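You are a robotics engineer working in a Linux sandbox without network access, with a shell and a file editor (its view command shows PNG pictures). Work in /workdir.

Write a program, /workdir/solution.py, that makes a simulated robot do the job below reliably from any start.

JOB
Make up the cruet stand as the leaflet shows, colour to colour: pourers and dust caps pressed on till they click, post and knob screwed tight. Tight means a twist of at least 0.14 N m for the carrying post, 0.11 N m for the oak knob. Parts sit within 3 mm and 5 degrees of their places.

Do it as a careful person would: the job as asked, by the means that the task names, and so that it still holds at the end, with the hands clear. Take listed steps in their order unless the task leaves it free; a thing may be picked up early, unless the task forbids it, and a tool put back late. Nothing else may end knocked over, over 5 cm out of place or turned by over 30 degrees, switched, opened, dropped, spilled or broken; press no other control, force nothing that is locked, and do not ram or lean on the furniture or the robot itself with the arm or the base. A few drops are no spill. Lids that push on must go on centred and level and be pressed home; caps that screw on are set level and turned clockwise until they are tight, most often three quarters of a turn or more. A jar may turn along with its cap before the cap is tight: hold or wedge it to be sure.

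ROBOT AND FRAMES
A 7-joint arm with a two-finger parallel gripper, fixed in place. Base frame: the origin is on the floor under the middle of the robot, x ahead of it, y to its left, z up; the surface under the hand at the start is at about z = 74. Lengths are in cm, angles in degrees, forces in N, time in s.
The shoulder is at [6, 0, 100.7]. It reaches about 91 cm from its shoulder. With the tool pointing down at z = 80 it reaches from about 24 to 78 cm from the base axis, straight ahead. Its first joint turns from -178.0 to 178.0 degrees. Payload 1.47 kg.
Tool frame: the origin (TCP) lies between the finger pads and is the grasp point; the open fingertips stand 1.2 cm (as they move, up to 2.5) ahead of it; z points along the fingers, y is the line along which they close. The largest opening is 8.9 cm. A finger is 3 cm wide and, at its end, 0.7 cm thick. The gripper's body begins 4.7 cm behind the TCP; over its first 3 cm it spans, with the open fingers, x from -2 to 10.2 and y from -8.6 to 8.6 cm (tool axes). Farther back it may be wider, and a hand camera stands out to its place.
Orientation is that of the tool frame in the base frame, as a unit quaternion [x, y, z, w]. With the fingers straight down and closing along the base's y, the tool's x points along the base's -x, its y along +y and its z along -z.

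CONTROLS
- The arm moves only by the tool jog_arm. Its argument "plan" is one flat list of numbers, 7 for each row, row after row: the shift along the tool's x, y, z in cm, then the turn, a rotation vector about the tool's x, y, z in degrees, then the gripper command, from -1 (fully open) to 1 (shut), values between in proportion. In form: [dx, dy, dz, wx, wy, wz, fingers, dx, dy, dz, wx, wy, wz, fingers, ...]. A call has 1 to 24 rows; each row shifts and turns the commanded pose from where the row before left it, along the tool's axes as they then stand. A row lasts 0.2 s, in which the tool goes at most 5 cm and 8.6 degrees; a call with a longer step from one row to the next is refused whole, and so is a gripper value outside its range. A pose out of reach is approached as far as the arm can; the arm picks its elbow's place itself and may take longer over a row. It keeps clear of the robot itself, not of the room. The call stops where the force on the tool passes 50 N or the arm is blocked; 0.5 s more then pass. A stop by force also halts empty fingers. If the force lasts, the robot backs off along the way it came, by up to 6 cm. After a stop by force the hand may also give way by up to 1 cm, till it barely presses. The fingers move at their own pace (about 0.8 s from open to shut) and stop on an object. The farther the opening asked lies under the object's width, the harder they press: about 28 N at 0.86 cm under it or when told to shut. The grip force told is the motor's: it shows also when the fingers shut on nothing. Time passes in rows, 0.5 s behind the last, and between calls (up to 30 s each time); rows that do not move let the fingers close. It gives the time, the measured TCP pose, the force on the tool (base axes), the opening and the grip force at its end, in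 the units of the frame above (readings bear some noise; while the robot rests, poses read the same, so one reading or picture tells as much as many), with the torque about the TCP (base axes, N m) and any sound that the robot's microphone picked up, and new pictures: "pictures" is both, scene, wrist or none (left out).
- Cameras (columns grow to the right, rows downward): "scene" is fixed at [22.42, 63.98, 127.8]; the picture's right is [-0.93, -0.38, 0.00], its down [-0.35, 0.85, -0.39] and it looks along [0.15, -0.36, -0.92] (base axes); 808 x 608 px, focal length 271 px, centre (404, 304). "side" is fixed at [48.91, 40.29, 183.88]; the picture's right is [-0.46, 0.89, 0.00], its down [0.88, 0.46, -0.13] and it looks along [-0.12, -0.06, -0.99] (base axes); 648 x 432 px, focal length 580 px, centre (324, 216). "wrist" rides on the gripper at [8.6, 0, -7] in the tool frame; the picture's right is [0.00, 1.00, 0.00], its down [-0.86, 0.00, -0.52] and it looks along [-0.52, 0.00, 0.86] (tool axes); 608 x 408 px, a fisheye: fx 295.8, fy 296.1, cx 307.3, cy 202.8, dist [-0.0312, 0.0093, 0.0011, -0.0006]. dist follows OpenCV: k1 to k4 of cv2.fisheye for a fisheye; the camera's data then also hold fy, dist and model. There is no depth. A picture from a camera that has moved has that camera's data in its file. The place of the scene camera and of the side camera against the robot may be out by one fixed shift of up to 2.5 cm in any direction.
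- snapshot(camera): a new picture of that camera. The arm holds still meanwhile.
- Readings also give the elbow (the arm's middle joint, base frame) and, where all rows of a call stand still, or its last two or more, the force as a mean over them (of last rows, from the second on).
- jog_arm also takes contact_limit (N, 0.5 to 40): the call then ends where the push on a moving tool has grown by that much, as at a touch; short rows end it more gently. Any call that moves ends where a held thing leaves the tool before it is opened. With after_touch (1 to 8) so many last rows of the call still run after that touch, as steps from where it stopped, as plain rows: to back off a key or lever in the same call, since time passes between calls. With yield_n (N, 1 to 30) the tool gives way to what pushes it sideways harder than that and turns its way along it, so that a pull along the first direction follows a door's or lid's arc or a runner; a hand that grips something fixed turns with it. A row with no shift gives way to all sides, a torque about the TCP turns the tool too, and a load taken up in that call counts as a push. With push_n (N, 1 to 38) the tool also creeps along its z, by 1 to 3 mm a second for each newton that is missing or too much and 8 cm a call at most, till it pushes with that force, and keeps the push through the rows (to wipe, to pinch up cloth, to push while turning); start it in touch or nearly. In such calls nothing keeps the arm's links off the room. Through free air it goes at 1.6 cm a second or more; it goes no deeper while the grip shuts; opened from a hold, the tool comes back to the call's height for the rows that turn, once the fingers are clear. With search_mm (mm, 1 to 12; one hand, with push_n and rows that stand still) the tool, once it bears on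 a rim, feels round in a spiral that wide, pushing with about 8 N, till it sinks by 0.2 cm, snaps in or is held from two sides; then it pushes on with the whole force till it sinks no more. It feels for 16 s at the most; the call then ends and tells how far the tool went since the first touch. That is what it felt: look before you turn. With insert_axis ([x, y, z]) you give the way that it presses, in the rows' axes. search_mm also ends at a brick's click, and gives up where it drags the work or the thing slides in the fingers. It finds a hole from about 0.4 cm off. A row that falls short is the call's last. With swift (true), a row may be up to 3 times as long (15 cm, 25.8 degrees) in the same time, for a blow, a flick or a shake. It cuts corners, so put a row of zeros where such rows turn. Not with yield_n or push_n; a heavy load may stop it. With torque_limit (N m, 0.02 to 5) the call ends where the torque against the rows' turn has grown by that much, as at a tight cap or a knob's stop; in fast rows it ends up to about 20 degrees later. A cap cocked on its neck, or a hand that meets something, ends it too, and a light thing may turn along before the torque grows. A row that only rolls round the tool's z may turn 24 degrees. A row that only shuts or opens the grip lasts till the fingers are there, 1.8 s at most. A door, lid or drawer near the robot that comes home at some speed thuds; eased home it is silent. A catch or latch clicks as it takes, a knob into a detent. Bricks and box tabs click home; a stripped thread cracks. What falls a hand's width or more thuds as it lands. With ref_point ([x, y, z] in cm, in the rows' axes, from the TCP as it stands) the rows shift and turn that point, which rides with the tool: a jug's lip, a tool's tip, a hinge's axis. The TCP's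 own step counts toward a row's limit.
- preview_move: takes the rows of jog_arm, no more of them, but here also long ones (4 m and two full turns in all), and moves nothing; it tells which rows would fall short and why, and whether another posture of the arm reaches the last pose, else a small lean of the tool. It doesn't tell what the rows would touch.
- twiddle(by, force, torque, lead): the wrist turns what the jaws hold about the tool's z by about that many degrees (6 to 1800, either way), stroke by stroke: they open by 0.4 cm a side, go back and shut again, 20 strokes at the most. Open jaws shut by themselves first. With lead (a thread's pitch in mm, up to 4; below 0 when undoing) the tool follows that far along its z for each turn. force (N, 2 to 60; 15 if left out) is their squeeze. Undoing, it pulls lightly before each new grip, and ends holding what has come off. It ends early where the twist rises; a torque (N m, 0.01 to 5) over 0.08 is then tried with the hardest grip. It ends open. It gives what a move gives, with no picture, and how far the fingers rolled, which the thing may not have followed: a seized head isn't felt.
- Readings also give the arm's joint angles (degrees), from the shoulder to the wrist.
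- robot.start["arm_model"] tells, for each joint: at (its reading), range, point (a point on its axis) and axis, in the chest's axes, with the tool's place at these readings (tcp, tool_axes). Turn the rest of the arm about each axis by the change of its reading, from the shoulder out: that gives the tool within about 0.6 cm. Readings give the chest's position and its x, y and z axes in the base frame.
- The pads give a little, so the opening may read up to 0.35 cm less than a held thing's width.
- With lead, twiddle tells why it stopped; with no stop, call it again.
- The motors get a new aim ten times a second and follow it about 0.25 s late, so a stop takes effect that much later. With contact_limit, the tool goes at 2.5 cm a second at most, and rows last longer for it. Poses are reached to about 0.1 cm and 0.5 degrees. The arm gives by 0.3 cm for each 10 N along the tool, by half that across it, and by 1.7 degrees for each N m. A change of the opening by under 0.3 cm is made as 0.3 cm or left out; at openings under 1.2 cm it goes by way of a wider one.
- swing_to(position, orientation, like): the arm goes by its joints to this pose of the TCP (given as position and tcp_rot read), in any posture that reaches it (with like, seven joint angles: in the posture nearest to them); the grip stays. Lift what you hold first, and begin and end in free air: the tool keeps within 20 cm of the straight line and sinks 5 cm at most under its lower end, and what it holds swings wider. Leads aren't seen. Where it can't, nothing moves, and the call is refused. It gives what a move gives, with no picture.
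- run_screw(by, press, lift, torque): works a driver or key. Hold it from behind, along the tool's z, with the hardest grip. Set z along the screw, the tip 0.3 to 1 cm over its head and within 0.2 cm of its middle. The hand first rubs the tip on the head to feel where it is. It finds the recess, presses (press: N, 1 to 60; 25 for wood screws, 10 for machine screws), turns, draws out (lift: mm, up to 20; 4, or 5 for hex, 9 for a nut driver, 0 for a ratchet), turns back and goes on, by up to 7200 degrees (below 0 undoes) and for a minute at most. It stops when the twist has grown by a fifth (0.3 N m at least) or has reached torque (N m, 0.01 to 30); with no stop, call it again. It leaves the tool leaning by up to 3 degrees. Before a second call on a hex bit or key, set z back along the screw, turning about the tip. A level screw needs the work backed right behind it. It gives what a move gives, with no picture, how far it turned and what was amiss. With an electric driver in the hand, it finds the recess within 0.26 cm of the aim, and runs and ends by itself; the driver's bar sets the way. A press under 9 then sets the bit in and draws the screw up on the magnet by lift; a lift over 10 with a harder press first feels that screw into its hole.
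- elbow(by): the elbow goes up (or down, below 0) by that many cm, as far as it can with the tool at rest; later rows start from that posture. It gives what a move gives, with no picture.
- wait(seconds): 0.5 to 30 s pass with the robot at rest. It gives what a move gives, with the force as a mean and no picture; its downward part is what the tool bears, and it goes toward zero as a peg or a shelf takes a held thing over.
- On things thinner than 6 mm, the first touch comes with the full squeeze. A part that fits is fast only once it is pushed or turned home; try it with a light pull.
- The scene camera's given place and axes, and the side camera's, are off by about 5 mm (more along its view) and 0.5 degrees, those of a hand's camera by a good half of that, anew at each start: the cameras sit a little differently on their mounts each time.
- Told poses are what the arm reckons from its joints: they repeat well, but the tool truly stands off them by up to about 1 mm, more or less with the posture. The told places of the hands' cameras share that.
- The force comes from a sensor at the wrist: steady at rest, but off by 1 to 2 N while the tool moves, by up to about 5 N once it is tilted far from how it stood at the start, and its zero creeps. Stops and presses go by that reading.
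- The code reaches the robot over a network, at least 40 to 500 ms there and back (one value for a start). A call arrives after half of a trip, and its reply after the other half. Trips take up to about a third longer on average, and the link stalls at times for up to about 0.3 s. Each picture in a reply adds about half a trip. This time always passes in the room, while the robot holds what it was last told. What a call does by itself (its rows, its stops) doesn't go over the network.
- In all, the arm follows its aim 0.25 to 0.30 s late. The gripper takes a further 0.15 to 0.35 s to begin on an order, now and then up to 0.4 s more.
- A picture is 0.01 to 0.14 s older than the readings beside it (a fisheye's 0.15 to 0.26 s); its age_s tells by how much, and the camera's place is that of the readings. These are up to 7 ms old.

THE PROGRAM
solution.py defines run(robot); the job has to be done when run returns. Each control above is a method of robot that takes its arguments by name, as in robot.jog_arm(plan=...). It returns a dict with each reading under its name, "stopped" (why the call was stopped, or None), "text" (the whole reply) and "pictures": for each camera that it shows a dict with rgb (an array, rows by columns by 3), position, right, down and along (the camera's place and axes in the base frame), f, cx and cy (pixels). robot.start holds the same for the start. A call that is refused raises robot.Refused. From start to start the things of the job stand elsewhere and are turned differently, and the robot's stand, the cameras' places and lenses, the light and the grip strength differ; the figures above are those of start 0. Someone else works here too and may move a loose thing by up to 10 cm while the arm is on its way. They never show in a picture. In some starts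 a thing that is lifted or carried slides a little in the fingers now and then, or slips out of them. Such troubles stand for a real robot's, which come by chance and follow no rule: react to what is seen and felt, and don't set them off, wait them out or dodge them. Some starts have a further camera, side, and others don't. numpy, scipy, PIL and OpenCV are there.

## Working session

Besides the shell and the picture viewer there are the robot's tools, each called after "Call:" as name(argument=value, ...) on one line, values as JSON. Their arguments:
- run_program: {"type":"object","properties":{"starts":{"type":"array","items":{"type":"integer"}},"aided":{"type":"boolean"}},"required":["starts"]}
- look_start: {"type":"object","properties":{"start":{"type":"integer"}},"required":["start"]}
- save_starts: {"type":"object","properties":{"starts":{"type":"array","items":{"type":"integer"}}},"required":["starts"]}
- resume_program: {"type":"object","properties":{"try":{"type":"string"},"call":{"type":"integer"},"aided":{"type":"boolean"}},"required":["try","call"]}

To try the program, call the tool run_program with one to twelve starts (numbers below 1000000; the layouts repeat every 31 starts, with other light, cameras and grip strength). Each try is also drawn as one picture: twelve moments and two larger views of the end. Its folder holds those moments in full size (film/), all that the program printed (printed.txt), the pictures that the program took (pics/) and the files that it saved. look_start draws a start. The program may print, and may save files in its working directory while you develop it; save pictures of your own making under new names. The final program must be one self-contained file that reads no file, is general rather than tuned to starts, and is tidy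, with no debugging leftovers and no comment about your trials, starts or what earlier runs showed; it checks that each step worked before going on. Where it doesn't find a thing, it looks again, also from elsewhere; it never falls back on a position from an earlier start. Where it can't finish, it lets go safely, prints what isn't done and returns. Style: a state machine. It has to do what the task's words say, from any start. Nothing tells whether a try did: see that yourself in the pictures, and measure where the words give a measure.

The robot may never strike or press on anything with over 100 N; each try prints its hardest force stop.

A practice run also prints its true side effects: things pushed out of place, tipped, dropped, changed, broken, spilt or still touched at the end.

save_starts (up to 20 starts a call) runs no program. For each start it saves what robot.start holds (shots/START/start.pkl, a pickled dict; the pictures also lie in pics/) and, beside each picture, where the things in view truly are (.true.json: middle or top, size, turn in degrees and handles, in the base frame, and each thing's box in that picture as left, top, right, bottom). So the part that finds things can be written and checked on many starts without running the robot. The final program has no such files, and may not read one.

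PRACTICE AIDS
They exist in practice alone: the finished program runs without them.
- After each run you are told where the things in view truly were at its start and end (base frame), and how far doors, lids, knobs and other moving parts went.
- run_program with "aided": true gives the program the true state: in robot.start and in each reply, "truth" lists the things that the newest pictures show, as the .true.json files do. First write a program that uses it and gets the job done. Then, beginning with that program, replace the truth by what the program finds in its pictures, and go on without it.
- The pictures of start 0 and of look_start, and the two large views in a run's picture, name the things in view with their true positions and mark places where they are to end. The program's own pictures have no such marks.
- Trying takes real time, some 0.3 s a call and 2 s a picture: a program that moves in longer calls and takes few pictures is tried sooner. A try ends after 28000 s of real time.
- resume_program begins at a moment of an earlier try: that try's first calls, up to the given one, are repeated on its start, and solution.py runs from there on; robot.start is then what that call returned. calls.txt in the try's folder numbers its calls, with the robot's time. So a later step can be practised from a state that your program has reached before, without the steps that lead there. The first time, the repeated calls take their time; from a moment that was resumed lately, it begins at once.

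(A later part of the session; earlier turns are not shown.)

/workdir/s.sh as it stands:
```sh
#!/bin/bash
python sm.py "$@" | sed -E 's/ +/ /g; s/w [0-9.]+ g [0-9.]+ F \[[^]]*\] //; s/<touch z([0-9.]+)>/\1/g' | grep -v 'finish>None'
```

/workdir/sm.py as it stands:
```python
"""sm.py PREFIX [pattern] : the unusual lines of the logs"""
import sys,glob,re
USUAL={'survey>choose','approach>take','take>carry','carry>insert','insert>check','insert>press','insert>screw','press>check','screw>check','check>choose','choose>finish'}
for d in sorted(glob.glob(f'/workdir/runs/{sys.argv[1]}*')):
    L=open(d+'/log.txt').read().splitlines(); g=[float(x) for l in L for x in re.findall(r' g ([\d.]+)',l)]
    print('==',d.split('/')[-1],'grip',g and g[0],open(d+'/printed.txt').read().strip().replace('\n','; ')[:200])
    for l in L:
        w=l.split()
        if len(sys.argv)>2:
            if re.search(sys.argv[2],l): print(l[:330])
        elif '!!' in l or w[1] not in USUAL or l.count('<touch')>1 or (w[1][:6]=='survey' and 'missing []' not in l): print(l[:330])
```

```bash
cd /workdir && ./s.sh 045 | sed -E 's/ q3 -?[0-9]+ n[0-9]+ cpu[0-9]+//' | cut -c1-190 | awk '/^==/{n=0} {n++; if(n<=30) print}'
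```

```text
== 045_start13 grip 28.3 Stopping: cruet (green): too many goes to set it down; Not done: cruet (green); Not done: collar (blue); Not done: collar (red); Not done: collar (yellow); Not done:
t0 FORCED-DROP post [ 9.3 59.9 80.4]
t84.5 slipped>inspect post foot [ 9.28 59.93 74. ] err [-9.88 -1.33 -6.7 ] tilt 90 !!
t99.2 inspect>choose post foot [10.78 55.18 77.55] T89.91869077264333 Y164 err [-1.6 0.54 -0.06] tilt 90 !! <see_post True 4>
t106.7 approach>inspect post pitch 10.0 twist 118 cost 38.8 foot [10.78 55.18 77.55] T89.91869077264333 Y164 err [-1.6 0.54 -0.06] tilt 90 !!
t125.5 inspect>choose post foot [ 9.43 55.64 77.55] T90.00066199570846 Y164 err [-0.24 0.1 -0.05] tilt 90 <see_post True 4>
t132.1 approach>inspect post pitch 0.0 twist 119 cost 36.9 foot [ 9.43 55.64 77.55] T90.00066199570846 Y164 err [-0.24 0.1 -0.05] tilt 90
t151.3 inspect>take post foot [ 9.45 55.62 77.55] T89.99728325120762 Y164 err [-0.27 0.1 -0.05] tilt 90 <see_post True 4>
t165.4 carry>park post foot [ 9.46 55.66 80.85] err [-0.27 0.08 -0.24] tilt 89
t175.9 park>inspect post foot [44.99 35.04 74.58] T88 Y130 err [-0.09 0.2 -0.04] tilt 88 76.81
t194.2 inspect>take post foot [45.17 35.15 74.64] T88.29332895813724 Y131 err [-0.22 0.12 -0.04] tilt 88 <see_post True 4>
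t0 FORCED-DROP cruet (green) [ 7.47 51.48 78.08]
t365.2 slipped>inspect cruet (green) foot [ 7.45 51.54 74. ] err [-6.65 -9.34 -4.5 ] tilt 90 !!
t385.4 inspect>choose cruet (green) foot [ 5.7 46.96 76.45] T90 Y-135 err [-0.04 0.14 -0.05] tilt 90
t490.8 carry>park cruet (green) foot [ 6.52 46.09 78.39] err [-0.02 0.02 -0.11] tilt 90
t504.2 park>inspect cruet (green) foot [ 1.46 36.41 76.45] T90 Y15 err [-0.13 0.21 -0.05] tilt 90 78.05
t516.3 inspect>take cruet (green) foot [ 1.31 36.49 76.45] T90 Y16 err [ 0.05 0.02 -0.05] tilt 90
t529.9 take>carry cruet (green) foot [ 1.66 35.46 78.43] err [-0.01 0.09 -0.53] tilt 75 !!
t529.9 carry>park cruet (green) foot [ 1.66 35.46 78.43] err [-0.01 0.09 -0.53] tilt 75 !!
t542.5 park>inspect cruet (green) foot [14.01 46.06 74. ] err [-1.01 -3.16 -4.5 ] tilt 90 !! 83.55
t563.9 inspect>choose cruet (green) foot [11.75 49.66 76.45] T90 Y-80 err [ 0. 0.03 -0.05] tilt 90
t580.6 take>carry cruet (green) foot [11.24 49.67 78.43] err [ 0.08 -0.03 -0.44] tilt 76 !!
t580.6 carry>park cruet (green) foot [11.24 49.67 78.43] err [ 0.08 -0.03 -0.44] tilt 76 !!
t599.8 park cruet (green) EXC !! Stuck("the arm doesn't get to where it has to go") [ 0.86 47.43 89.52 259.98 -29.74] [-0.5, -0.1, -2.7] 4.76 <!! short row 3 (row 3: the arm would meet the r
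t609.7 park cruet (green) EXC !! Stuck("the arm doesn't get to where it has to go") [ 3.14 53.39 102.95 -99.95 -29.78] [-0.7, -0.3, -2.6] 4.76 <!! short row 1 (row 1: the arm would meet the 
t622.4 park cruet (green) EXC !! Stuck("the arm doesn't get to where it has to go") [ 1.95 49.64 95.02 241.94 -29.86] [-1.3, -0.2, -2.4] 4.76 <!! short row 4 (row 4: the arm would meet the r
t630.4 park cruet (green) EXC !! Stuck("the arm doesn't get to where it has to go") [ 3.92 55.04 106.73 -115.9 -30.11] [-0.9, 0.0, -2.5] 4.76 <!! short row 1 (row 1: the arm would meet the r
t639.0 park>inspect cruet (green) foot [ 1.56 45.78 74. ] err [-5.16 -1.58 -4.5 ] tilt 90 !! 83.22
t655.0 inspect>choose cruet (green) foot [ 3.37 43.73 76.45] T90 Y178 err [-0.08 0.17 -0.05] tilt 90 <!! short row 3 (row 3: the arm would meet the robot's body; short by 0.2 cm and 3.0 degr
t667.9 approach>take cruet (green) pitch 20 twist -68 cost 40.8 foot [ 3.37 43.76 76.45] T90 Y177 err [-0.08 0.13 -0.05] tilt 90 <!! short row 3 (row 3: joint 6, 7 at its end (1 is at the sh
== 045_start14 grip 27.4 Stopping: post: too many goes to find it; Not done: post; Not done: cruet (blue); Not done: cruet (red); Not done: cruet (yellow); Not done: cruet (green); Not done:
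t0 FORCED-DROP post [24.05 54.56 80.22]
t80.2 slipped>inspect post foot [24.1 54.61 74. ] err [13.3 2.29 -9.3 ] tilt 88 !!
t94.7 inspect>search post <see_post False 4>
t118.0 search>choose post <see_post False 6>
t118.0 choose>search post 
t144.0 search>choose post <see_post False 6>
t144.0 choose>search post 
t167.5 search>choose post <see_post False 6>
t167.5 choose>search post 
t192.2 search>choose post <see_post False 6>
t192.2 choose>search post 
t215.5 search>choose post <see_post False 6>
t215.5 choose>search post 
t239.3 search>choose post <see_post False 6>
t239.3 choose>search post 
t262.6 search>choose post <see_post False 6>
t262.6 choose>search post 
t262.6 search post EXC !! Trouble('post: too many goes to find it') [ 32.81 32.27 107.94 -0.05 34.57] [-0.1, -0.3, 0.2] 8.88
== 045_start15 grip 27.3 Stopping: post: too many goes to get at it; Not done: post; Not done: cruet (blue); Not done: cruet (red); Not done: cruet (yellow); Not done: cruet (green); Not don
t0 FORCED-DROP post [46.31 31.9 79.12]
t81.5 slipped>inspect post foot [46.17 31.86 74. ] err [ 4.53 -0.06 0. ] tilt 0 !!
t96.2 inspect>search post <see_post False 4>
t120.2 search>choose post <see_post False 6>
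t120.2 choose>search post 
t145.7 search>choose post <see_post False 6>
t145.7 choose>search post 
t170.2 search>choose post <see_post False 6>
t170.2 choose>search post 
t195.4 search>choose post <see_post False 6>
t195.4 choose>search post 
t219.6 search>choose post <see_post False 6>
t219.6 choose>search post 
t244.9 search>choose post <see_post False 6>
t244.9 choose>search post 
t268.2 search>inspect post foot [ 52.43 -10.45 74.64] T88.2926965811633 Y46 err [-8.85 34.96 9.26] tilt 0 !! <see_post True 6>
t276.4 inspect>choose post foot [94.51 31.35 74.64] T88.32249193927952 Y-135 err [-36.56 7.61 9.26] tilt 0 !! <see_post True 1>
t281.9 approach post EXC !! Stuck("the arm doesn't get to where it has to go") [69.79 12.83 87.75 -4.25 42.28] [0.4, 0.0, 0.0] 4.07 <!! stopped in row 10: the force on the tool passed its li
t284.8 approach post EXC !! Stuck("the arm doesn't get to where it has to go") [70.09 13.37 91.87 -6.01 43.76] [-0.5, 0.3, 1.0] 4.07 <!! stopped in row 2: the force on the tool passed its li
t287.7 approach post EXC !! Stuck("the arm doesn't get to where it has to go") [70.3 13.85 96.62 -6.72 42.56] [0.6, -0.4, 0.7] 4.07 <!! stopped in row 2: the force on the tool passed its lim
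t300.3 approach post EXC !! Stuck("the arm doesn't get to where it has to go") [ 70.12 16.4 101.81 -13.29 34.47] [0.0, -0.5, 0.5] 4.07 <!! short row 4 (row 4: the arm is stretched; short by 
t300.3 approach>drag post pitch -30.0 twist 149 cost inf foot [94.51 31.35 74.64] T88.32249193927952 Y-135 err [-36.56 7.61 9.26] tilt 0 !!
t315.3 drag post EXC !! Stuck("the arm doesn't get to where it has to go") [ 71.96 18.91 102.73 -12.72 38.82] [0.2, 0.3, 0.4] 0.0 <!! stopped in row 2: the arm was blocked; the commanded pos
t329.3 drag post EXC !! Stuck("the arm doesn't get to where it has to go") [ 73.14 21.74 104.46 -19. 45.73] [0.1, -0.5, 0.4] 0.0 <!! short row 1 (row 1: the arm is stretched; short by 2.0 cm
t344.6 drag post EXC !! Stuck("the arm doesn't get to where it has to go") [ 73.33 23.74 102.85 -20.36 46.59] [0.2, -0.6, 0.1] 0.0 <!! stopped in row 2: the arm was blocked; the commanded po
t358.6 drag post EXC !! Stuck("the arm doesn't get to where it has to go") [ 75.24 23.14 97.31 -11.86 43.56] [0.2, -0.2, 0.2] 0.0 <!! short row 1 (row 1: the arm is stretched; short by 1.0 c
t372.7 drag post EXC !! Stuck("the arm doesn't get to where it has to go") [ 76.27 24.21 97.14 -11.67 46.35] [0.2, -0.3, 0.7] 0.0 <!! short row 1 (row 1: the arm is stretched; short by 4.2 c
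t372.7 drag post EXC !! Trouble('post: too many goes to get at it') [ 76.27 24.21 97.14 -11.67 46.35] [0.2, -0.3, 0.7] 0.0
== 045_start16 grip 27.7 Not done: cruet (blue); Not done: cruet (red); Not done: cruet (yellow); Not done: collar (blue); Not done: collar (red); Not done: collar (yellow); Not done: collar
t0 FORCED-DROP post [46.39 3.84 80.09]
t82.5 slipped>inspect post foot [46.36 3.85 74. ] err [-3.76 9.05 -6.7 ] tilt 90 !!
t97.0 inspect>choose post foot [42.4 2.46 77.55] T90.0079899556832 Y88 err [-0.14 0.24 -0.05] tilt 90 <see_post True 4>
t108.7 approach>inspect post pitch 10.0 twist -60 cost 36.6 foot [42.4 2.46 77.55] T90.0079899556832 Y88 err [-0.14 0.24 -0.05] tilt 90
t122.4 inspect>take post foot [42.23 2.49 77.59] T90.23481971119175 Y88 err [-0.01 0.22 -0.05] tilt 90 <see_post True 4>
t141.9 carry>park post foot [42.02 2.43 80.84] err [ 0.02 0.18 -0.03] tilt 91
t153.6 park>inspect post foot [32.13 30.29 74.58] T88 Y21 err [-0.06 0.31 -0.04] tilt 88 !! 76.99
t169.7 inspect>take post foot [31.98 30.15 74.63] T87.80881306668627 Y21 err [ 0.1 0.41 -0.12] tilt 88 !! <see_post True 4>
t213.2 insert>screw post foot [45.96 6.37 77.6 ] err [ 0.17 -0.11 0.4 ] tilt 0 !! 96.22 95.99
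t0 FORCED-DROP cruet (green) [66.79 14.15 78.02]
t348.3 slipped>inspect cruet (green) foot [66.72 14.24 74. ] err [-1.42 -0.64 0. ] tilt 0 !!
t363.3 inspect>choose cruet (green) foot [65.26 13.34 74. ] err [0.04 0.26 0. ] tilt 0
== 045_start17 grip 27.7 Not done: collar (blue); Not done: collar (red); Not done: collar (yellow); Not done: collar (green); Not done: pourer (blue); Not done: pourer (red); Not done: pour
t0 FORCED-DROP post [16.72 56.49 80.22]
t81.6 slipped>inspect post foot [16.78 56.53 74. ] err [13.92 -5.53 -9.3 ] tilt 88 !!
t96.5 inspect>search post <see_post False 4>
t118.7 search>inspect post foot [20.57 52.94 74.64] T88.29628986942022 Y-10 err [ 0.09 -0.15 -0.04] tilt 88 <see_post True 6>
t141.7 inspect>take post foot [20.41 52.88 74.65] T88.33707234415446 Y-10 err [ 0.24 -0.16 -0.04] tilt 88 <see_post True 4>
t203.2 insert>screw post foot [ 5.7 55.62 77.07] err [ 0.03 -0.05 0.13] tilt 0 96.25 96.25 96.14 95.48
t0 FORCED-DROP cruet (red) [25.68 60.31 78.05]
t349.9 slipped>inspect cruet (red) foot [25.71 60.24 74. ] err [ -3.01 -13.44 -4.5 ] tilt 90 !!
t369.1 inspect>choose cruet (red) foot [21.74 53.68 76.45] T90 Y-81 err [-0.1 -0.07 -0.05] tilt 90
t462.4 take>carry cruet (red) foot [20.91 53.61 78.42] err [ 0.11 -0.07 -0.35] tilt 81 !!
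t462.4 carry>park cruet (red) foot [20.91 53.61 78.42] err [ 0.11 -0.07 -0.35] tilt 81 !!
t474.6 park>inspect cruet (red) foot [21.48 50.54 74. ] err [-0.88 -1.14 0. ] tilt 0 !! 83.38
t493.8 inspect>choose cruet (red) foot [20.6 49.48 74. ] err [-0. -0.08 0. ] tilt 0
== 045_start18 grip 27.8 Stopping: post: too many goes to find it; Not done: post; Not done: cruet (blue); Not done: cruet (red); Not done: cruet (yellow); Not done: cruet (green); Not done:
t0 FORCED-DROP post [33.84 50.29 80.29]
t80.1 slipped>inspect post foot [33.78 50.27 74. ] err [ 3.52 -0.07 0. ] tilt 0 !!
t94.4 inspect>search post <see_post False 4>
t117.7 search>choose post <see_post False 6>
t117.7 choose>search post 
t142.1 search>choose post <see_post False 6>
t142.1 choose>search post 
t165.8 search>choose post <see_post False 6>
t165.8 choose>search post 
t190.4 search>choose post <see_post False 6>
t190.4 choose>search post 
t213.5 search>choose post <see_post False 6>
t213.5 choose>search post 
t238.3 search>choose post <see_post False 6>
t238.3 choose>search post 
t261.1 search>choose post <see_post False 6>
t261.1 choose>search post 
t261.1 search post EXC !! Trouble('post: too many goes to find it') [ 33.36 31.87 107.93 -0.05 35.01] [-0.2, -0.5, -0.1] 8.88
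```

```bash
cd /workdir && ls -la && md5sum tmp/final_v1.py solution.py && wc -l tmp/final_v1.py src/* && cat build.sh
```

```text
total 272
drwxr-xr-x   9 agent agent  4096 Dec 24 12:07 .
drwxr-xr-x  22 root  root   4096 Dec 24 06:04 ..
-rw-r--r--   1 agent agent  1868 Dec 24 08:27 bias.py
-rwxr-xr-x   1 agent agent   151 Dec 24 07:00 build.sh
-rw-r--r--   1 agent agent  1420 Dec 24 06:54 cal.py
-rw-r--r--   1 agent agent  5544 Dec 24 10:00 dbg.py
-rw-r--r--   1 agent agent  2877 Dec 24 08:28 dev.py
-rw-r--r--   1 agent agent  2138 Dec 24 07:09 dims.py
-rw-r--r--   1 agent agent   400 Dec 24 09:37 drops.py
-rw-r--r--   1 agent agent   278 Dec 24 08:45 ed.py
-rw-r--r--   1 agent agent  1572 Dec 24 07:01 exp1.py
-rw-r--r--   1 agent agent  2671 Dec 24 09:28 exp_drop.py
-rw-r--r--   1 agent agent   176 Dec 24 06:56 fix0.npy
-rw-r--r--   1 agent agent   176 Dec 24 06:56 fix3.npy
-rw-r--r--   1 agent agent  1251 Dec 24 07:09 fixes.pkl
-rw-r--r--   1 agent agent  1987 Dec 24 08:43 held.py
-rw-r--r--   1 agent agent  1001 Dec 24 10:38 hook_drop.py
-rw-r--r--   1 agent agent  1513 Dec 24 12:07 hook_slip.py
-rw-r--r--   1 agent agent  2183 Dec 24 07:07 leaf.py
-rw-r--r--   1 agent agent  2901 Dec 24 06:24 lib0.py
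-rw-r--r--   1 agent agent 13432 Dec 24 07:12 maps.pkl
-rw-r--r--   1 agent agent   363 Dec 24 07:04 mkfix.py
-rw-r--r--   1 agent agent  1781 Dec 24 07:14 offline.py
-rwxr-xr-x   1 agent agent    69 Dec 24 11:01 p
drwxr-xr-x   2 agent agent  4096 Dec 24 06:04 pics
-rw-r--r--   1 agent agent   741 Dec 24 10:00 resume.py
drwxr-xr-x 184 agent agent  4096 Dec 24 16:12 runs
-rwxr-xr-x   1 agent agent   139 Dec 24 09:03 s.sh
drwxr-xr-x  33 agent agent  4096 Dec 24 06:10 shots
-rw-r--r--   1 agent agent   788 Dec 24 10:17 sm.py
-rw-r--r--   1 agent agent 92790 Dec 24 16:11 solution.py
drwxr-xr-x   2 agent agent  4096 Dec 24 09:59 src
drwxr-xr-x   2 agent agent  4096 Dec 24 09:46 src_v1
-rw-r--r--   1 agent agent  1531 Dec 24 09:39 st2.py
drwxr-xr-x   3 agent agent  4096 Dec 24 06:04 start0
-rw-r--r--   1 agent agent  1910 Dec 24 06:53 stats.py
-rw-r--r--   1 agent agent   983 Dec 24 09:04 t1.py
-rw-r--r--   1 agent agent   797 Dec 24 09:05 t2.py
-rw-r--r--   1 agent agent   878 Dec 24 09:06 t3.py
-rw-r--r--   1 agent agent  1156 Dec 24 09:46 t4.py
drwxr-xr-x   5 agent agent  4096 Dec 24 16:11 tmp
-rw-r--r--   1 agent agent  3541 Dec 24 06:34 tools.py
d262f021da3c4be9f642f2580d227434  tmp/final_v1.py
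3da798bc453464d87f82ff1d8b19fddc  solution.py
  1685 tmp/final_v1.py
    74 src/a_head.py
   198 src/b_vision.py
   297 src/c_parts.py
   146 src/d_room.py
   239 src/e_table.py
   117 src/f_arm.py
   199 src/g_grip.py
   488 src/h_job.py
  3443 total
#!/bin/bash
cd /workdir; cat src/[a-z]_*.py $1 > solution.py; python -c "import ast;ast.parse(open('/workdir/solution.py').read())"; wc -l solution.py
```

```bash
cd /workdir && cp tmp/final_v1.py solution.py && md5sum solution.py && diff -r tmp/src_v3 src | head -500
```

```text
d262f021da3c4be9f642f2580d227434  solution.py
diff -r tmp/src_v3/b_vision.py src/b_vision.py
69,71c69,71
<     def scale(self, point):
<         """Pixels for each cm at a point."""
<         return self.focal[0] / np.linalg.norm(point - self.origin)
---
>     def scale(self, points):
>         """Pixels for each cm at points."""
>         return self.focal[0] / np.linalg.norm(points - self.origin, axis=-1)
diff -r tmp/src_v3/c_parts.py src/c_parts.py
47c47,48
<         return {0: 0, 180: self.length}.get(abs(tilt), self.width / 2 - self.waist * math.cos(math.radians(tilt)))
---
>         lying = self.body[0][0] - self.waist * math.cos(math.radians(tilt))
>         return {0: 0, 180: self.length}.get(abs(tilt), lying)
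51c52
<             body=((1.2, 19.0), (0.3, 20.4)), torque=0.2, lead=1.0, turns=4)
---
>             body=((1.2, 19.0), (0.3, 20.4)), likeness=0.33, tilts=(0, 88), torque=0.2, lead=1.0, turns=4)
53c54,55
<              body=((2.45, 11.0), (1.3, 13.8)), shape=Shape((2.41, 4.0), (2.42, 7.87)), area=(2, 70), likeness=0.45)
---
>              body=((2.45, 11.0), (1.3, 13.8)), shape=Shape((2.41, 4.0), (2.42, 7.87)), area=(2, 70), likeness=0.45,
>              tilts=(0, 90))
66a69,71
> # Heights along the post, its radius there, and 1 where its streaks run lengthwise or -1 where they end.
> STREAKS = np.array([(-1, 0.65, -1), (-0.1, 0.65, -1), *((height, 0.65, 1) for height in np.linspace(0.5, 16, 9)),
>                     (17.3, 1.15, 1), (18, 1.15, 1), (18.8, 1.15, 1), (19.3, 1.15, -1), (21, 0.65, -1)])
189a195,201
> def shows_neck(cruet, view):
>     """From 1, where the pale green neck of a cruet is where it should be, to 0."""
>     points = cruet.waist + np.linspace(-0.6, 0.6, 5)[None, :, None] * cruet.up
>     red, green, _ = np.nan_to_num(view.read(view.rgb, view.project(points))).mean((0, 1))
>     return np.clip((green - red) / 0.06, 0, 1)
> 
> 
200a213,214
>     if seen.kind is CRUET and seen.lies:
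>         found *= [0.6 + 0.6 * shows_neck(seen, view) for view in views]
218c232,234
<             weight = np.float32(labels[window] == label)
---
>             patch = labels[window] == label
>             if part.astray or not part.shape.painted:
>                 yield np.array(center_of_mass(patch))[::-1] + (left, top), area
220,221c236,237
<                 weight = np.maximum(weight * tint[window] - 0.8 * np.percentile(tint[window][weight > 0], 95), 0)
<             yield np.array(center_of_mass(weight))[::-1] + (left, top), area
---
>                 purest = np.maximum(patch * tint[window] - 0.8 * np.percentile(tint[window][patch], 95), 0)
>                 yield np.array(center_of_mass(purest))[::-1] + (left, top), area
230c246
<         if shape.painted:
---
>         if shape.painted and not tilt:
237a254,269
> 
> 
> def streakiness(view, posts, blur):
>     """How well a picture shows the steel's lengthwise streaks on each post, given by its points at the STREAKS."""
>     _, radius, sign = STREAKS.T[..., None]
>     offsets = radius * [-1, -1, 0, 1, 1] + [-0.5, 0, 0, 0, 0.5]
>     weights = sign * [0, 1, 1, 1, 0] - (sign > 0) * [0.5, 0, 0, 0, 0.5]
>     # Directions in the picture are complex numbers; squared, they are alike for both sides of a streak.
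>     slope = cv2.Sobel(view.value, -1, 1, 0) + 1j * cv2.Sobel(view.value, -1, 0, 1)
>     grain = slope ** 2 / (abs(slope) ** 2 + 0.08)
>     grain = cv2.GaussianBlur(np.dstack([grain.real, grain.imag]), (0, 0), max(blur * view.scale(posts[0, 0]), 0.7))
>     pixels = view.project(posts + 0.35 * UP)[:, :, None] @ [1, 1j]      # the gleam is on the upper side
>     across = 1j * np.exp(1j * np.angle(np.gradient(pixels, axis=1)))
>     spots = (pixels + across * offsets * view.scale(posts)[..., None]).reshape(len(posts), -1)
>     seen = np.nan_to_num(view.read(grain, np.dstack([spots.real, spots.imag]))) @ [1, 1j]
>     return np.sum((seen.reshape(-1, *weights.shape) / across ** 2).real * weights, (1, 2)) / weights[weights > 0].sum()
diff -r tmp/src_v3/e_table.py src/e_table.py
11a12
>         self.chance = np.random.default_rng(0)
63a65,68
>     def clearance(self, points):
>         """From each point to all that is in the way."""
>         return np.minimum(distance(self.blocks(), points), self.bounds(points))
> 
77c82
<         clear = np.minimum(distance(self.blocks(), spots), self.bounds(spots))
---
>         clear = self.clearance(spots)
159a165,195
>     def see_post(self, post, views, near=None):
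>         """The same for the post, which has no colour: random poses are rated, and the best varied less and less."""
>         chance, (heights, radii, signs) = self.chance, STREAKS.T
>         middles = chance.choice(self.homes if near is None else [at_height(near, TABLE)], 30000)
>         middles += chance.uniform(-18, 18, middles.shape) * [1, 1, 0]
>         ups = chance.normal(size=middles.shape) * [1, 1, 0.15]
>         ups[::8] = UP
>         for step in np.geomspace(0.6, 0.05, 16):
>             lying = unit(ups)[:, 2] < 0.85
>             ups = np.where(lying[:, None], unit(ups), UP)
>             posts = middles[:, None] + (heights[:, None] - POST.length / 2) * ups[:, None]
>             floors = np.where(distance(self.furniture(), posts * [1, 1, 0]) > 0, TABLE, BASE_TOP)
>             sunk = np.where(lying[:, None], floors + radii, TABLE + heights) - posts[..., 2]
>             posts[..., 2] += np.maximum(sunk[:, signs > 0].max(1, keepdims=True), 0)
>             middles = posts[:, 0] + (POST.length / 2 - heights[0]) * ups
>             scores = np.mean([streakiness(view, posts, step / 2) for view in views], 0) * (self.walls(middles) > 1)
>             # Of poses that look alike, it rests in the lowest.
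>             ranks = np.argsort(0.005 / step * lying * (middles[:, 2] - TABLE) - scores)
>             score, up, foot = scores[ranks[0]], ups[ranks[0]], middles[ranks[0]] - POST.length / 2 * ups[ranks[0]]
>             best = np.resize(ranks[:int(300 * step)], 3000)
>             shifts, slides, swings = chance.normal(size=(3, 3000, 3)) * np.linspace(0, step, 3000)[:, None]
>             flips = np.where(lying[best] & (np.arange(3000) % 7 == 6), -1, 1)[:, None]
>             middles = middles[best] + shifts * [1, 1, 2] + (6 * slides[:, :1] + 0.6 * (flips - 1)) * ups[best]
>             ups = flips * ups[best] + swings * [0.1, 0.1, 0.2]
>         if up[2] == 1:
>             on_table = distance(self.furniture(), at_height(foot, TABLE)) > 0
>             foot[2] = TABLE if on_table else POST.rest if foot[2] < TABLE + 1.7 else BASE_TOP
>         if score > POST.likeness:
>             post.adopt(post.at(foot, math.degrees(math.acos(up[2])), bearing(up)))
>         return score > POST.likeness
> 
163c199
<         seen = bool(part.shape) and self.see_part(part, views, near)
---
>         seen = bool(views) and (self.see_part if part.shape else self.see_post)(part, views, near)
183,184c219,220
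<                 elif part.foot is None and part.shape:
<                     self.see_part(part, views)
---
>                 elif part.foot is None:
>                     (self.see_part if part.shape else self.see_post)(part, views)
diff -r tmp/src_v3/g_grip.py src/g_grip.py
30c30,34
<         return cls(kind, np.array(waist), pitch + tilt, tilt, kind.width)
---
>         grip = cls(kind, np.array(waist), pitch + tilt, tilt, kind.width)
>         if kind is CRUET and tilt:
>             # Its neck would twist out of the pads, so a cruet that lies is taken round its body.
>             grip.waist, grip.width = grip.waist + 4.5 * grip.up, 2 * kind.shape.radius
>         return grip
114c118
<         if not (grip.sure and LEAST_PITCH < grip.pitch < MOST_PITCH):
---
>         if not (grip.sure and LEAST_PITCH < grip.pitch < MOST_PITCH and grip.width < kind.width + 1):
128a133
>         width = Grip.planned(kind, 0, part.tilt).width
130c135
<             space = table.space(kind.width + slack, skip=skip + ignored, sunk=0.8 * part.raised)
---
>             space = table.space(width + slack, skip=skip + ignored, sunk=0.8 * part.raised)
138c143
<                 picks.append(Pick(cost, grip, pose[3], kind.width + slack))
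---
>                 picks.append(Pick(cost, grip, pose[3], width + slack))
147c152
<         space = self.table.space(kind.width + SLACK)
---
>         space = self.table.space(grip.width + SLACK)
154,156c159,161
<                 if cost < np.inf:
<                     yaw = azimuth(pose) - pose[3] + 180 * (tilt < 0)
<                     rest = part.at(waist - kind.waist * tipped(abs(tilt), yaw)[:, 2], abs(tilt), yaw)
---
>                 yaw = azimuth(pose) - pose[3] + 180 * (tilt < 0)
>                 rest = part.at(waist - kind.waist * tipped(abs(tilt), yaw)[:, 2], abs(tilt), yaw)
>                 if cost < np.inf and self.table.clearance(np.linspace(rest.foot, waist, 8)).min() > kind.body[0][0]:
170c175
<         if part.racked or part.kind is CRUET:
---
>         if part.racked or (part.kind in (POST, CRUET) and not part.lies):
diff -r tmp/src_v3/h_job.py src/h_job.py
177c177
<     def let_go(self, slack=SLACK):
---
>     def let_go(self, opening=None):
181c181
<         self.arm.set_fingers(max(kind.width + slack, self.arm.width))
---
>         self.arm.set_fingers(max(opening or kind.width + SLACK, self.arm.width))
189c189
<         self.let_go()
---
>         self.let_go(self.grip.width + SLACK)
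255c255
<         if seen or placed or (part.astray and not part.shape):
---
>         if seen or placed:
304c304
<             self.let_go(pick.opening - part.kind.width)
---
>             self.let_go(pick.opening)
471c471
<         arm.set_fingers(part.kind.width + SLACK)
---
>         arm.set_fingers(self.pick.opening)
```

```bash
cd /workdir && cat src/a_head.py src/b_vision.py
```

```text
"""Makes up the cruet stand in the leaflet's order: post, cruets, collars, pourers, dust caps, knob.

The job is a state machine (class Job). After survey, each part goes through

    choose -> approach -> take -> carry -> insert -> (press or screw) -> check

Where a step doesn't work out, search, inspect, drag, park, push and slipped lead back into
that round. finish lets go of what is held and takes the hand clear.
"""
import itertools
import math
from collections import Counter
from contextlib import suppress
from dataclasses import dataclass, replace

import cv2
import numpy as np
from scipy.ndimage import center_of_mass
from scipy.spatial.transform import Rotation

# Lengths are in cm, angles in degrees unless a name says otherwise.
TABLE = 74.0
UP = np.array([0.0, 0.0, 1.0])
COLOURS = ("blue", "red", "yellow", "green")


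class Trouble(Exception):
    """The job can't go on."""


class Stuck(Trouble):
    """The arm didn't get to a pose."""


class Slipped(Exception):
    """The part is no longer in the fingers as it was taken."""


def unit(v):
    return v / np.maximum(np.linalg.norm(v, axis=-1, keepdims=True), 1e-9)


def wrap(angle):
    """The same angle between -180 and 180."""
    return (angle + 180.0) % 360.0 - 180.0


def heading(angle):
    """The level direction that has this bearing."""
    return np.array([math.cos(math.radians(angle)), math.sin(math.radians(angle)), 0.0])


def bearing(v):
    """The angle of a direction from the x axis, as seen from above."""
    return math.degrees(math.atan2(v[1], v[0]))


def turn(vector):
    """The rotation matrix of a rotation vector in degrees."""
    return cv2.Rodrigues(np.radians(np.asarray(vector, float)))[0]


def tipped(tilt, yaw):
    """The axes of something that is tilted from upright towards a bearing."""
    return turn(tilt * heading(yaw + 90))


def at_height(point, z):
    return np.array([point[0], point[1], z], float)


def gap(a, b):
    """The distance between two points as seen from above."""
    return math.hypot(a[0] - b[0], a[1] - b[1])


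# ---------------------------------------------------------------- pictures

# Hue at which a tint begins, is full, begins to fade and ends; least saturation.
TINTS = {
    "red": ((-24, -14, 11, 19), 0.38),
    "wood": ((12, 21, 35, 40), 0.26),
    "yellow": ((30, 35, 56, 66), 0.38),
    "green": ((66, 82, 135, 155), 0.24),
    "blue": ((190, 205, 240, 255), 0.28),
}


class View:
    """A picture of the hand camera, balanced so that the table is white."""

    def __init__(self, picture, fix=np.zeros(6)):
        self.told_axes = np.array([picture[k] for k in ("right", "down", "along")], float).T
        self.told_origin = np.array(picture["position"], float)
        self.focal = np.array([picture["f"], picture.get("fy", picture["f"])], float)
        self.centre = np.array([picture["cx"], picture["cy"]], float)
        self.dist = picture.get("dist") if picture.get("model") == "fisheye" else None
        self.correct(fix)
        rgb = np.asarray(picture["rgb"], np.float32)[..., :3]
        some = rgb[::4, ::4].reshape(-1, 3)
        high, low = some.max(1), some.min(1)
        pale = some[(high > 90) & (high < 252) & (high - low < 0.27 * high)]
        if len(pale) > 200:
            white = np.median(pale[pale.max(1) >= np.percentile(pale.max(1), 30)], axis=0)
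        else:
            white = np.full(3, 200, np.float32)
        self.rgb = cv2.GaussianBlur(rgb / white, (0, 0), 0.6)
        hue, self.saturation, self.value = cv2.split(cv2.cvtColor(self.rgb, cv2.COLOR_RGB2HSV))
        self.hue = (hue + 60) % 360 - 60
        self.maps = {}

    def correct(self, fix):
        """Applies the camera's shift and turn on its mount."""
        self.origin = self.told_origin + self.told_axes @ fix[:3]
        self.axes = self.told_axes @ turn(fix[3:])

    def _bend(self, angle):
        k, s = self.dist, angle * angle
        return 1 + s * (k[0] + s * (k[1] + s * (k[2] + s * k[3])))

    def project(self, points):
        d = (points - self.origin) @ self.axes
        if self.dist is None:
            return self.centre + self.focal * d[..., :2] / np.maximum(d[..., 2:], 1e-3)
        off = np.maximum(np.hypot(d[..., :1], d[..., 1:2]), 1e-9)
        angle = np.minimum(np.arctan2(off, d[..., 2:]), 1.7)
        return self.centre + self.focal * d[..., :2] * angle * self._bend(angle) / off

    def ray(self, pixels):
        flat = (np.asarray(pixels, float) - self.centre) / self.focal
        if self.dist is None:
            return unit(np.concatenate([flat, np.ones_like(flat[..., :1])], -1)) @ self.axes.T
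        angle = bent = np.linalg.norm(flat, axis=-1, keepdims=True)
        for _ in range(5):
            angle = bent / self._bend(angle)
        return np.concatenate([unit(flat) * np.sin(angle), np.cos(angle)], -1) @ self.axes.T

    def hit(self, pixels, z):
        """Where the pixels' rays meet the level z; far away for rays that don't."""
        d = self.ray(pixels)
        return self.origin + d * (self.origin[2] - z) / np.maximum(-d[..., 2:], 1e-3)

    def scale(self, points):
        """Pixels for each cm at points."""
        return self.focal[0] / np.linalg.norm(points - self.origin, axis=-1)

    def tint(self, name):
        """The saturation of the pixels that have this hue."""
        if name not in self.maps:
            a, b, c, d = TINTS[name][0]
            window = np.clip(np.minimum((self.hue - a) / (b - a), (d - self.hue) / (d - c)), 0, 1)
            self.maps[name] = self.saturation * window * np.clip((self.value - 0.08) / 0.08, 0, 1)
        return self.maps[name]

    @staticmethod
    def read(image, pixels):
        """Values at an array of pixels with two leading axes; NaN outside the picture."""
        pixels = pixels.astype(np.float32)
        return cv2.remap(image, pixels[..., 0], pixels[..., 1], cv2.INTER_LINEAR, borderValue=(math.nan,) * 3)


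class Shape:
    """A round part, by its profile of (radius, height) corners, anticlockwise.

    A profile of two corners is a painted band on a larger body.
    """

    def __init__(self, *profile, count=48):
        self.profile = np.array(profile, float)
        self.painted = len(profile) == 2
        self.middle = self.profile[:, 1].mean()
        self.radius = self.profile[:, 0].max()
        self.around = np.linspace(-math.pi, math.pi, count, endpoint=False)

    def _covered(self, marks, eye):
        """Which marks have the solid itself before or behind them."""
        angle, r, z = marks[:, :3].T
        points = np.stack([r * np.cos(angle), r * np.sin(angle), z], 1)[:, None]
        sight = points + np.arange(-3, 3, 0.2)[:, None] * unit(points - eye)
        radius = np.interp(sight[..., 2], self.profile[:, 1], self.profile[:, 0], 0, 0)
        return np.any(np.hypot(sight[..., 0], sight[..., 1]) < radius - 0.12, 1)

    def outline(self, eye):
        """Points of the outline seen from eye, with their tangents and outward directions."""
        distance, towards = math.hypot(eye[0], eye[1]), math.atan2(eye[1], eye[0])
        corners, marks = self.profile, []
        steps = np.roll(corners, -1, 0) - corners
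        along = unit(steps)
        normal = along[:, ::-1] * [1, -1]
        offset = normal[:, 1] * (eye[2] - corners[:, 1]) - normal[:, 0] * corners[:, 0]
        facing = normal[:, :1] * distance * np.cos(self.around) + offset[:, None] > 0
        for i, (r, z) in enumerate(corners):
            if self.painted:
                rim, out = facing[0], -along[i]
            else:
                rim, out = facing[i] != facing[i - 1], normal[i] + normal[i - 1]
            if r > 0 and (self.painted or np.dot(along[i], normal[i - 1]) < 0):
                marks += [(a, r, z, 1, 0, 0, *out) for a in self.around[rim]]
            if abs(offset[i]) < abs(normal[i, 0]) * distance and not (self.painted and i) and normal[i, 0] > 0:
                edge = math.acos(-offset[i] / (normal[i, 0] * distance))
                length = np.linalg.norm(steps[i]) * math.sin(math.atan2(distance, abs(eye[2] - z)))
                count = round(length / self.radius * len(self.around) / (2 * math.pi))
                for share, a in itertools.product((np.arange(count) + 0.5) / max(count, 1), (edge, -edge)):
                    marks.append((a, *(corners[i] + share * steps[i]), 0, *along[i], *normal[i]))
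        m = np.array(marks).reshape(-1, 8)
        if corners[0, 0] == 0:
            m = m[~self._covered(m, np.array([distance, 0, eye[2]]))]
        c, s = np.cos(m[:, 0] + towards), np.sin(m[:, 0] + towards)
        return (np.stack([m[:, 1] * c, m[:, 1] * s, m[:, 2]], 1),
                np.stack([m[:, 4] * c - m[:, 3] * s, m[:, 4] * s + m[:, 3] * c, m[:, 5]], 1),
                np.stack([m[:, 6] * c, m[:, 6] * s, m[:, 7]], 1))


def find_edges(view, shape, tint, origin, axes, reach):
    """Looks across a shape's outline for where its tint ends.

    Gives the outline's points (in the shape's frame), their normals in the picture,
    the edges found, and for each whether it is a true edge.
    """
    points, tangents, outward = shape.outline((view.origin - origin) @ axes)
    if not len(points):
        return points, np.zeros((0, 2)), np.zeros((0, 2)), np.zeros(0, bool)
    nudged = np.stack([points, points + 0.01 * tangents, points + 0.01 * outward])
    pixels, ahead, beyond = view.project(nudged @ axes.T + origin)
    normals = unit((ahead - pixels)[:, ::-1] * [1, -1])
    normals *= np.where(np.sum(normals * (beyond - pixels), 1) < 0, -1, 1)[:, None]

    def across(image, offsets):
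        return view.read(image, pixels[:, None] + offsets[..., None] * normals[:, None])

    offsets = np.arange(-reach - 1, reach + 1.1, 0.5)
    values = across(view.tint(tint), offsets)
    fall = np.nan_to_num(values[:, :-4] - values[:, 4:])
    best = np.argmax(fall * np.exp(-0.5 * (offsets[2:-2] / (1.3 * reach)) ** 2), 1)
    rows, least = np.arange(len(points)), TINTS[tint][1]
    true = (fall[rows, best] > 0.3 * least) & (values[rows, best] > 0.8 * least)
    # The tint tells which edge it is; the plain colours tell where it lies.
    near = offsets[best + 2, None] + np.arange(-2.5, 3.1, 0.5)
    colours = np.nan_to_num(across(view.rgb, near))
    change = colours[:, 3:] - colours[:, :-3]
    steep = np.einsum("nkc,nc->nk", change, colours[:, 9] - colours[:, 2])
    weight = np.maximum(steep - 0.6 * steep.max(1, keepdims=True), 1e-9)
    shift = np.sum(weight * (near[:, :-3] + 0.75), 1) / weight.sum(1)
    return points, normals, pixels + shift[:, None] * normals, true


def settle(scene, start, spread, reaches=(6, 3, 2)):
    """Fits parameters so that the outlines of scene(parameters) lie on the edges in the pictures.

    scene gives a list of (view, shape, tint, origin, axes); spread tells how far each parameter
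    may be from its start. Returns the parameters and, for each outline, the share that was found.
    """
    start, spread = np.array(start, float), np.array(spread, float)
    values, free = start.copy(), np.flatnonzero(spread)

    def misses(trial):
        return [np.sum((view.project(e[0] @ axes.T + origin) - e[2]) * e[1], 1)
                for (view, _, _, origin, axes), e in zip(scene(trial), edges)]

    for reach in reaches:
        edges = [find_edges(*item, reach) for item in scene(values)]
        true = np.concatenate([e[3] for e in edges])
        miss = np.concatenate(misses(values))
        slope = np.stack([(np.concatenate(misses(values + 0.01 * np.eye(len(values))[i])) - miss) / 0.01
                          for i in free], 1) * spread[free]
        step, drift = np.zeros(len(free)), ((values - start)[free] / spread[free])
        for width in np.geomspace(reach, max(0.5, reach / 5), 5):
            weight = 0.5 * true / (1 + ((miss + slope @ step) / width) ** 2) ** 2
            step = -np.linalg.solve(slope.T * weight @ slope + np.eye(len(free)), slope.T * weight @ miss + drift)
        values[free] += step * spread[free]
    found = [np.sum(e[3] * np.exp(-(m / 1.2) ** 2)) / max(len(m), 1) for m, e in zip(misses(values), edges)]
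    return values, np.array(found)
```

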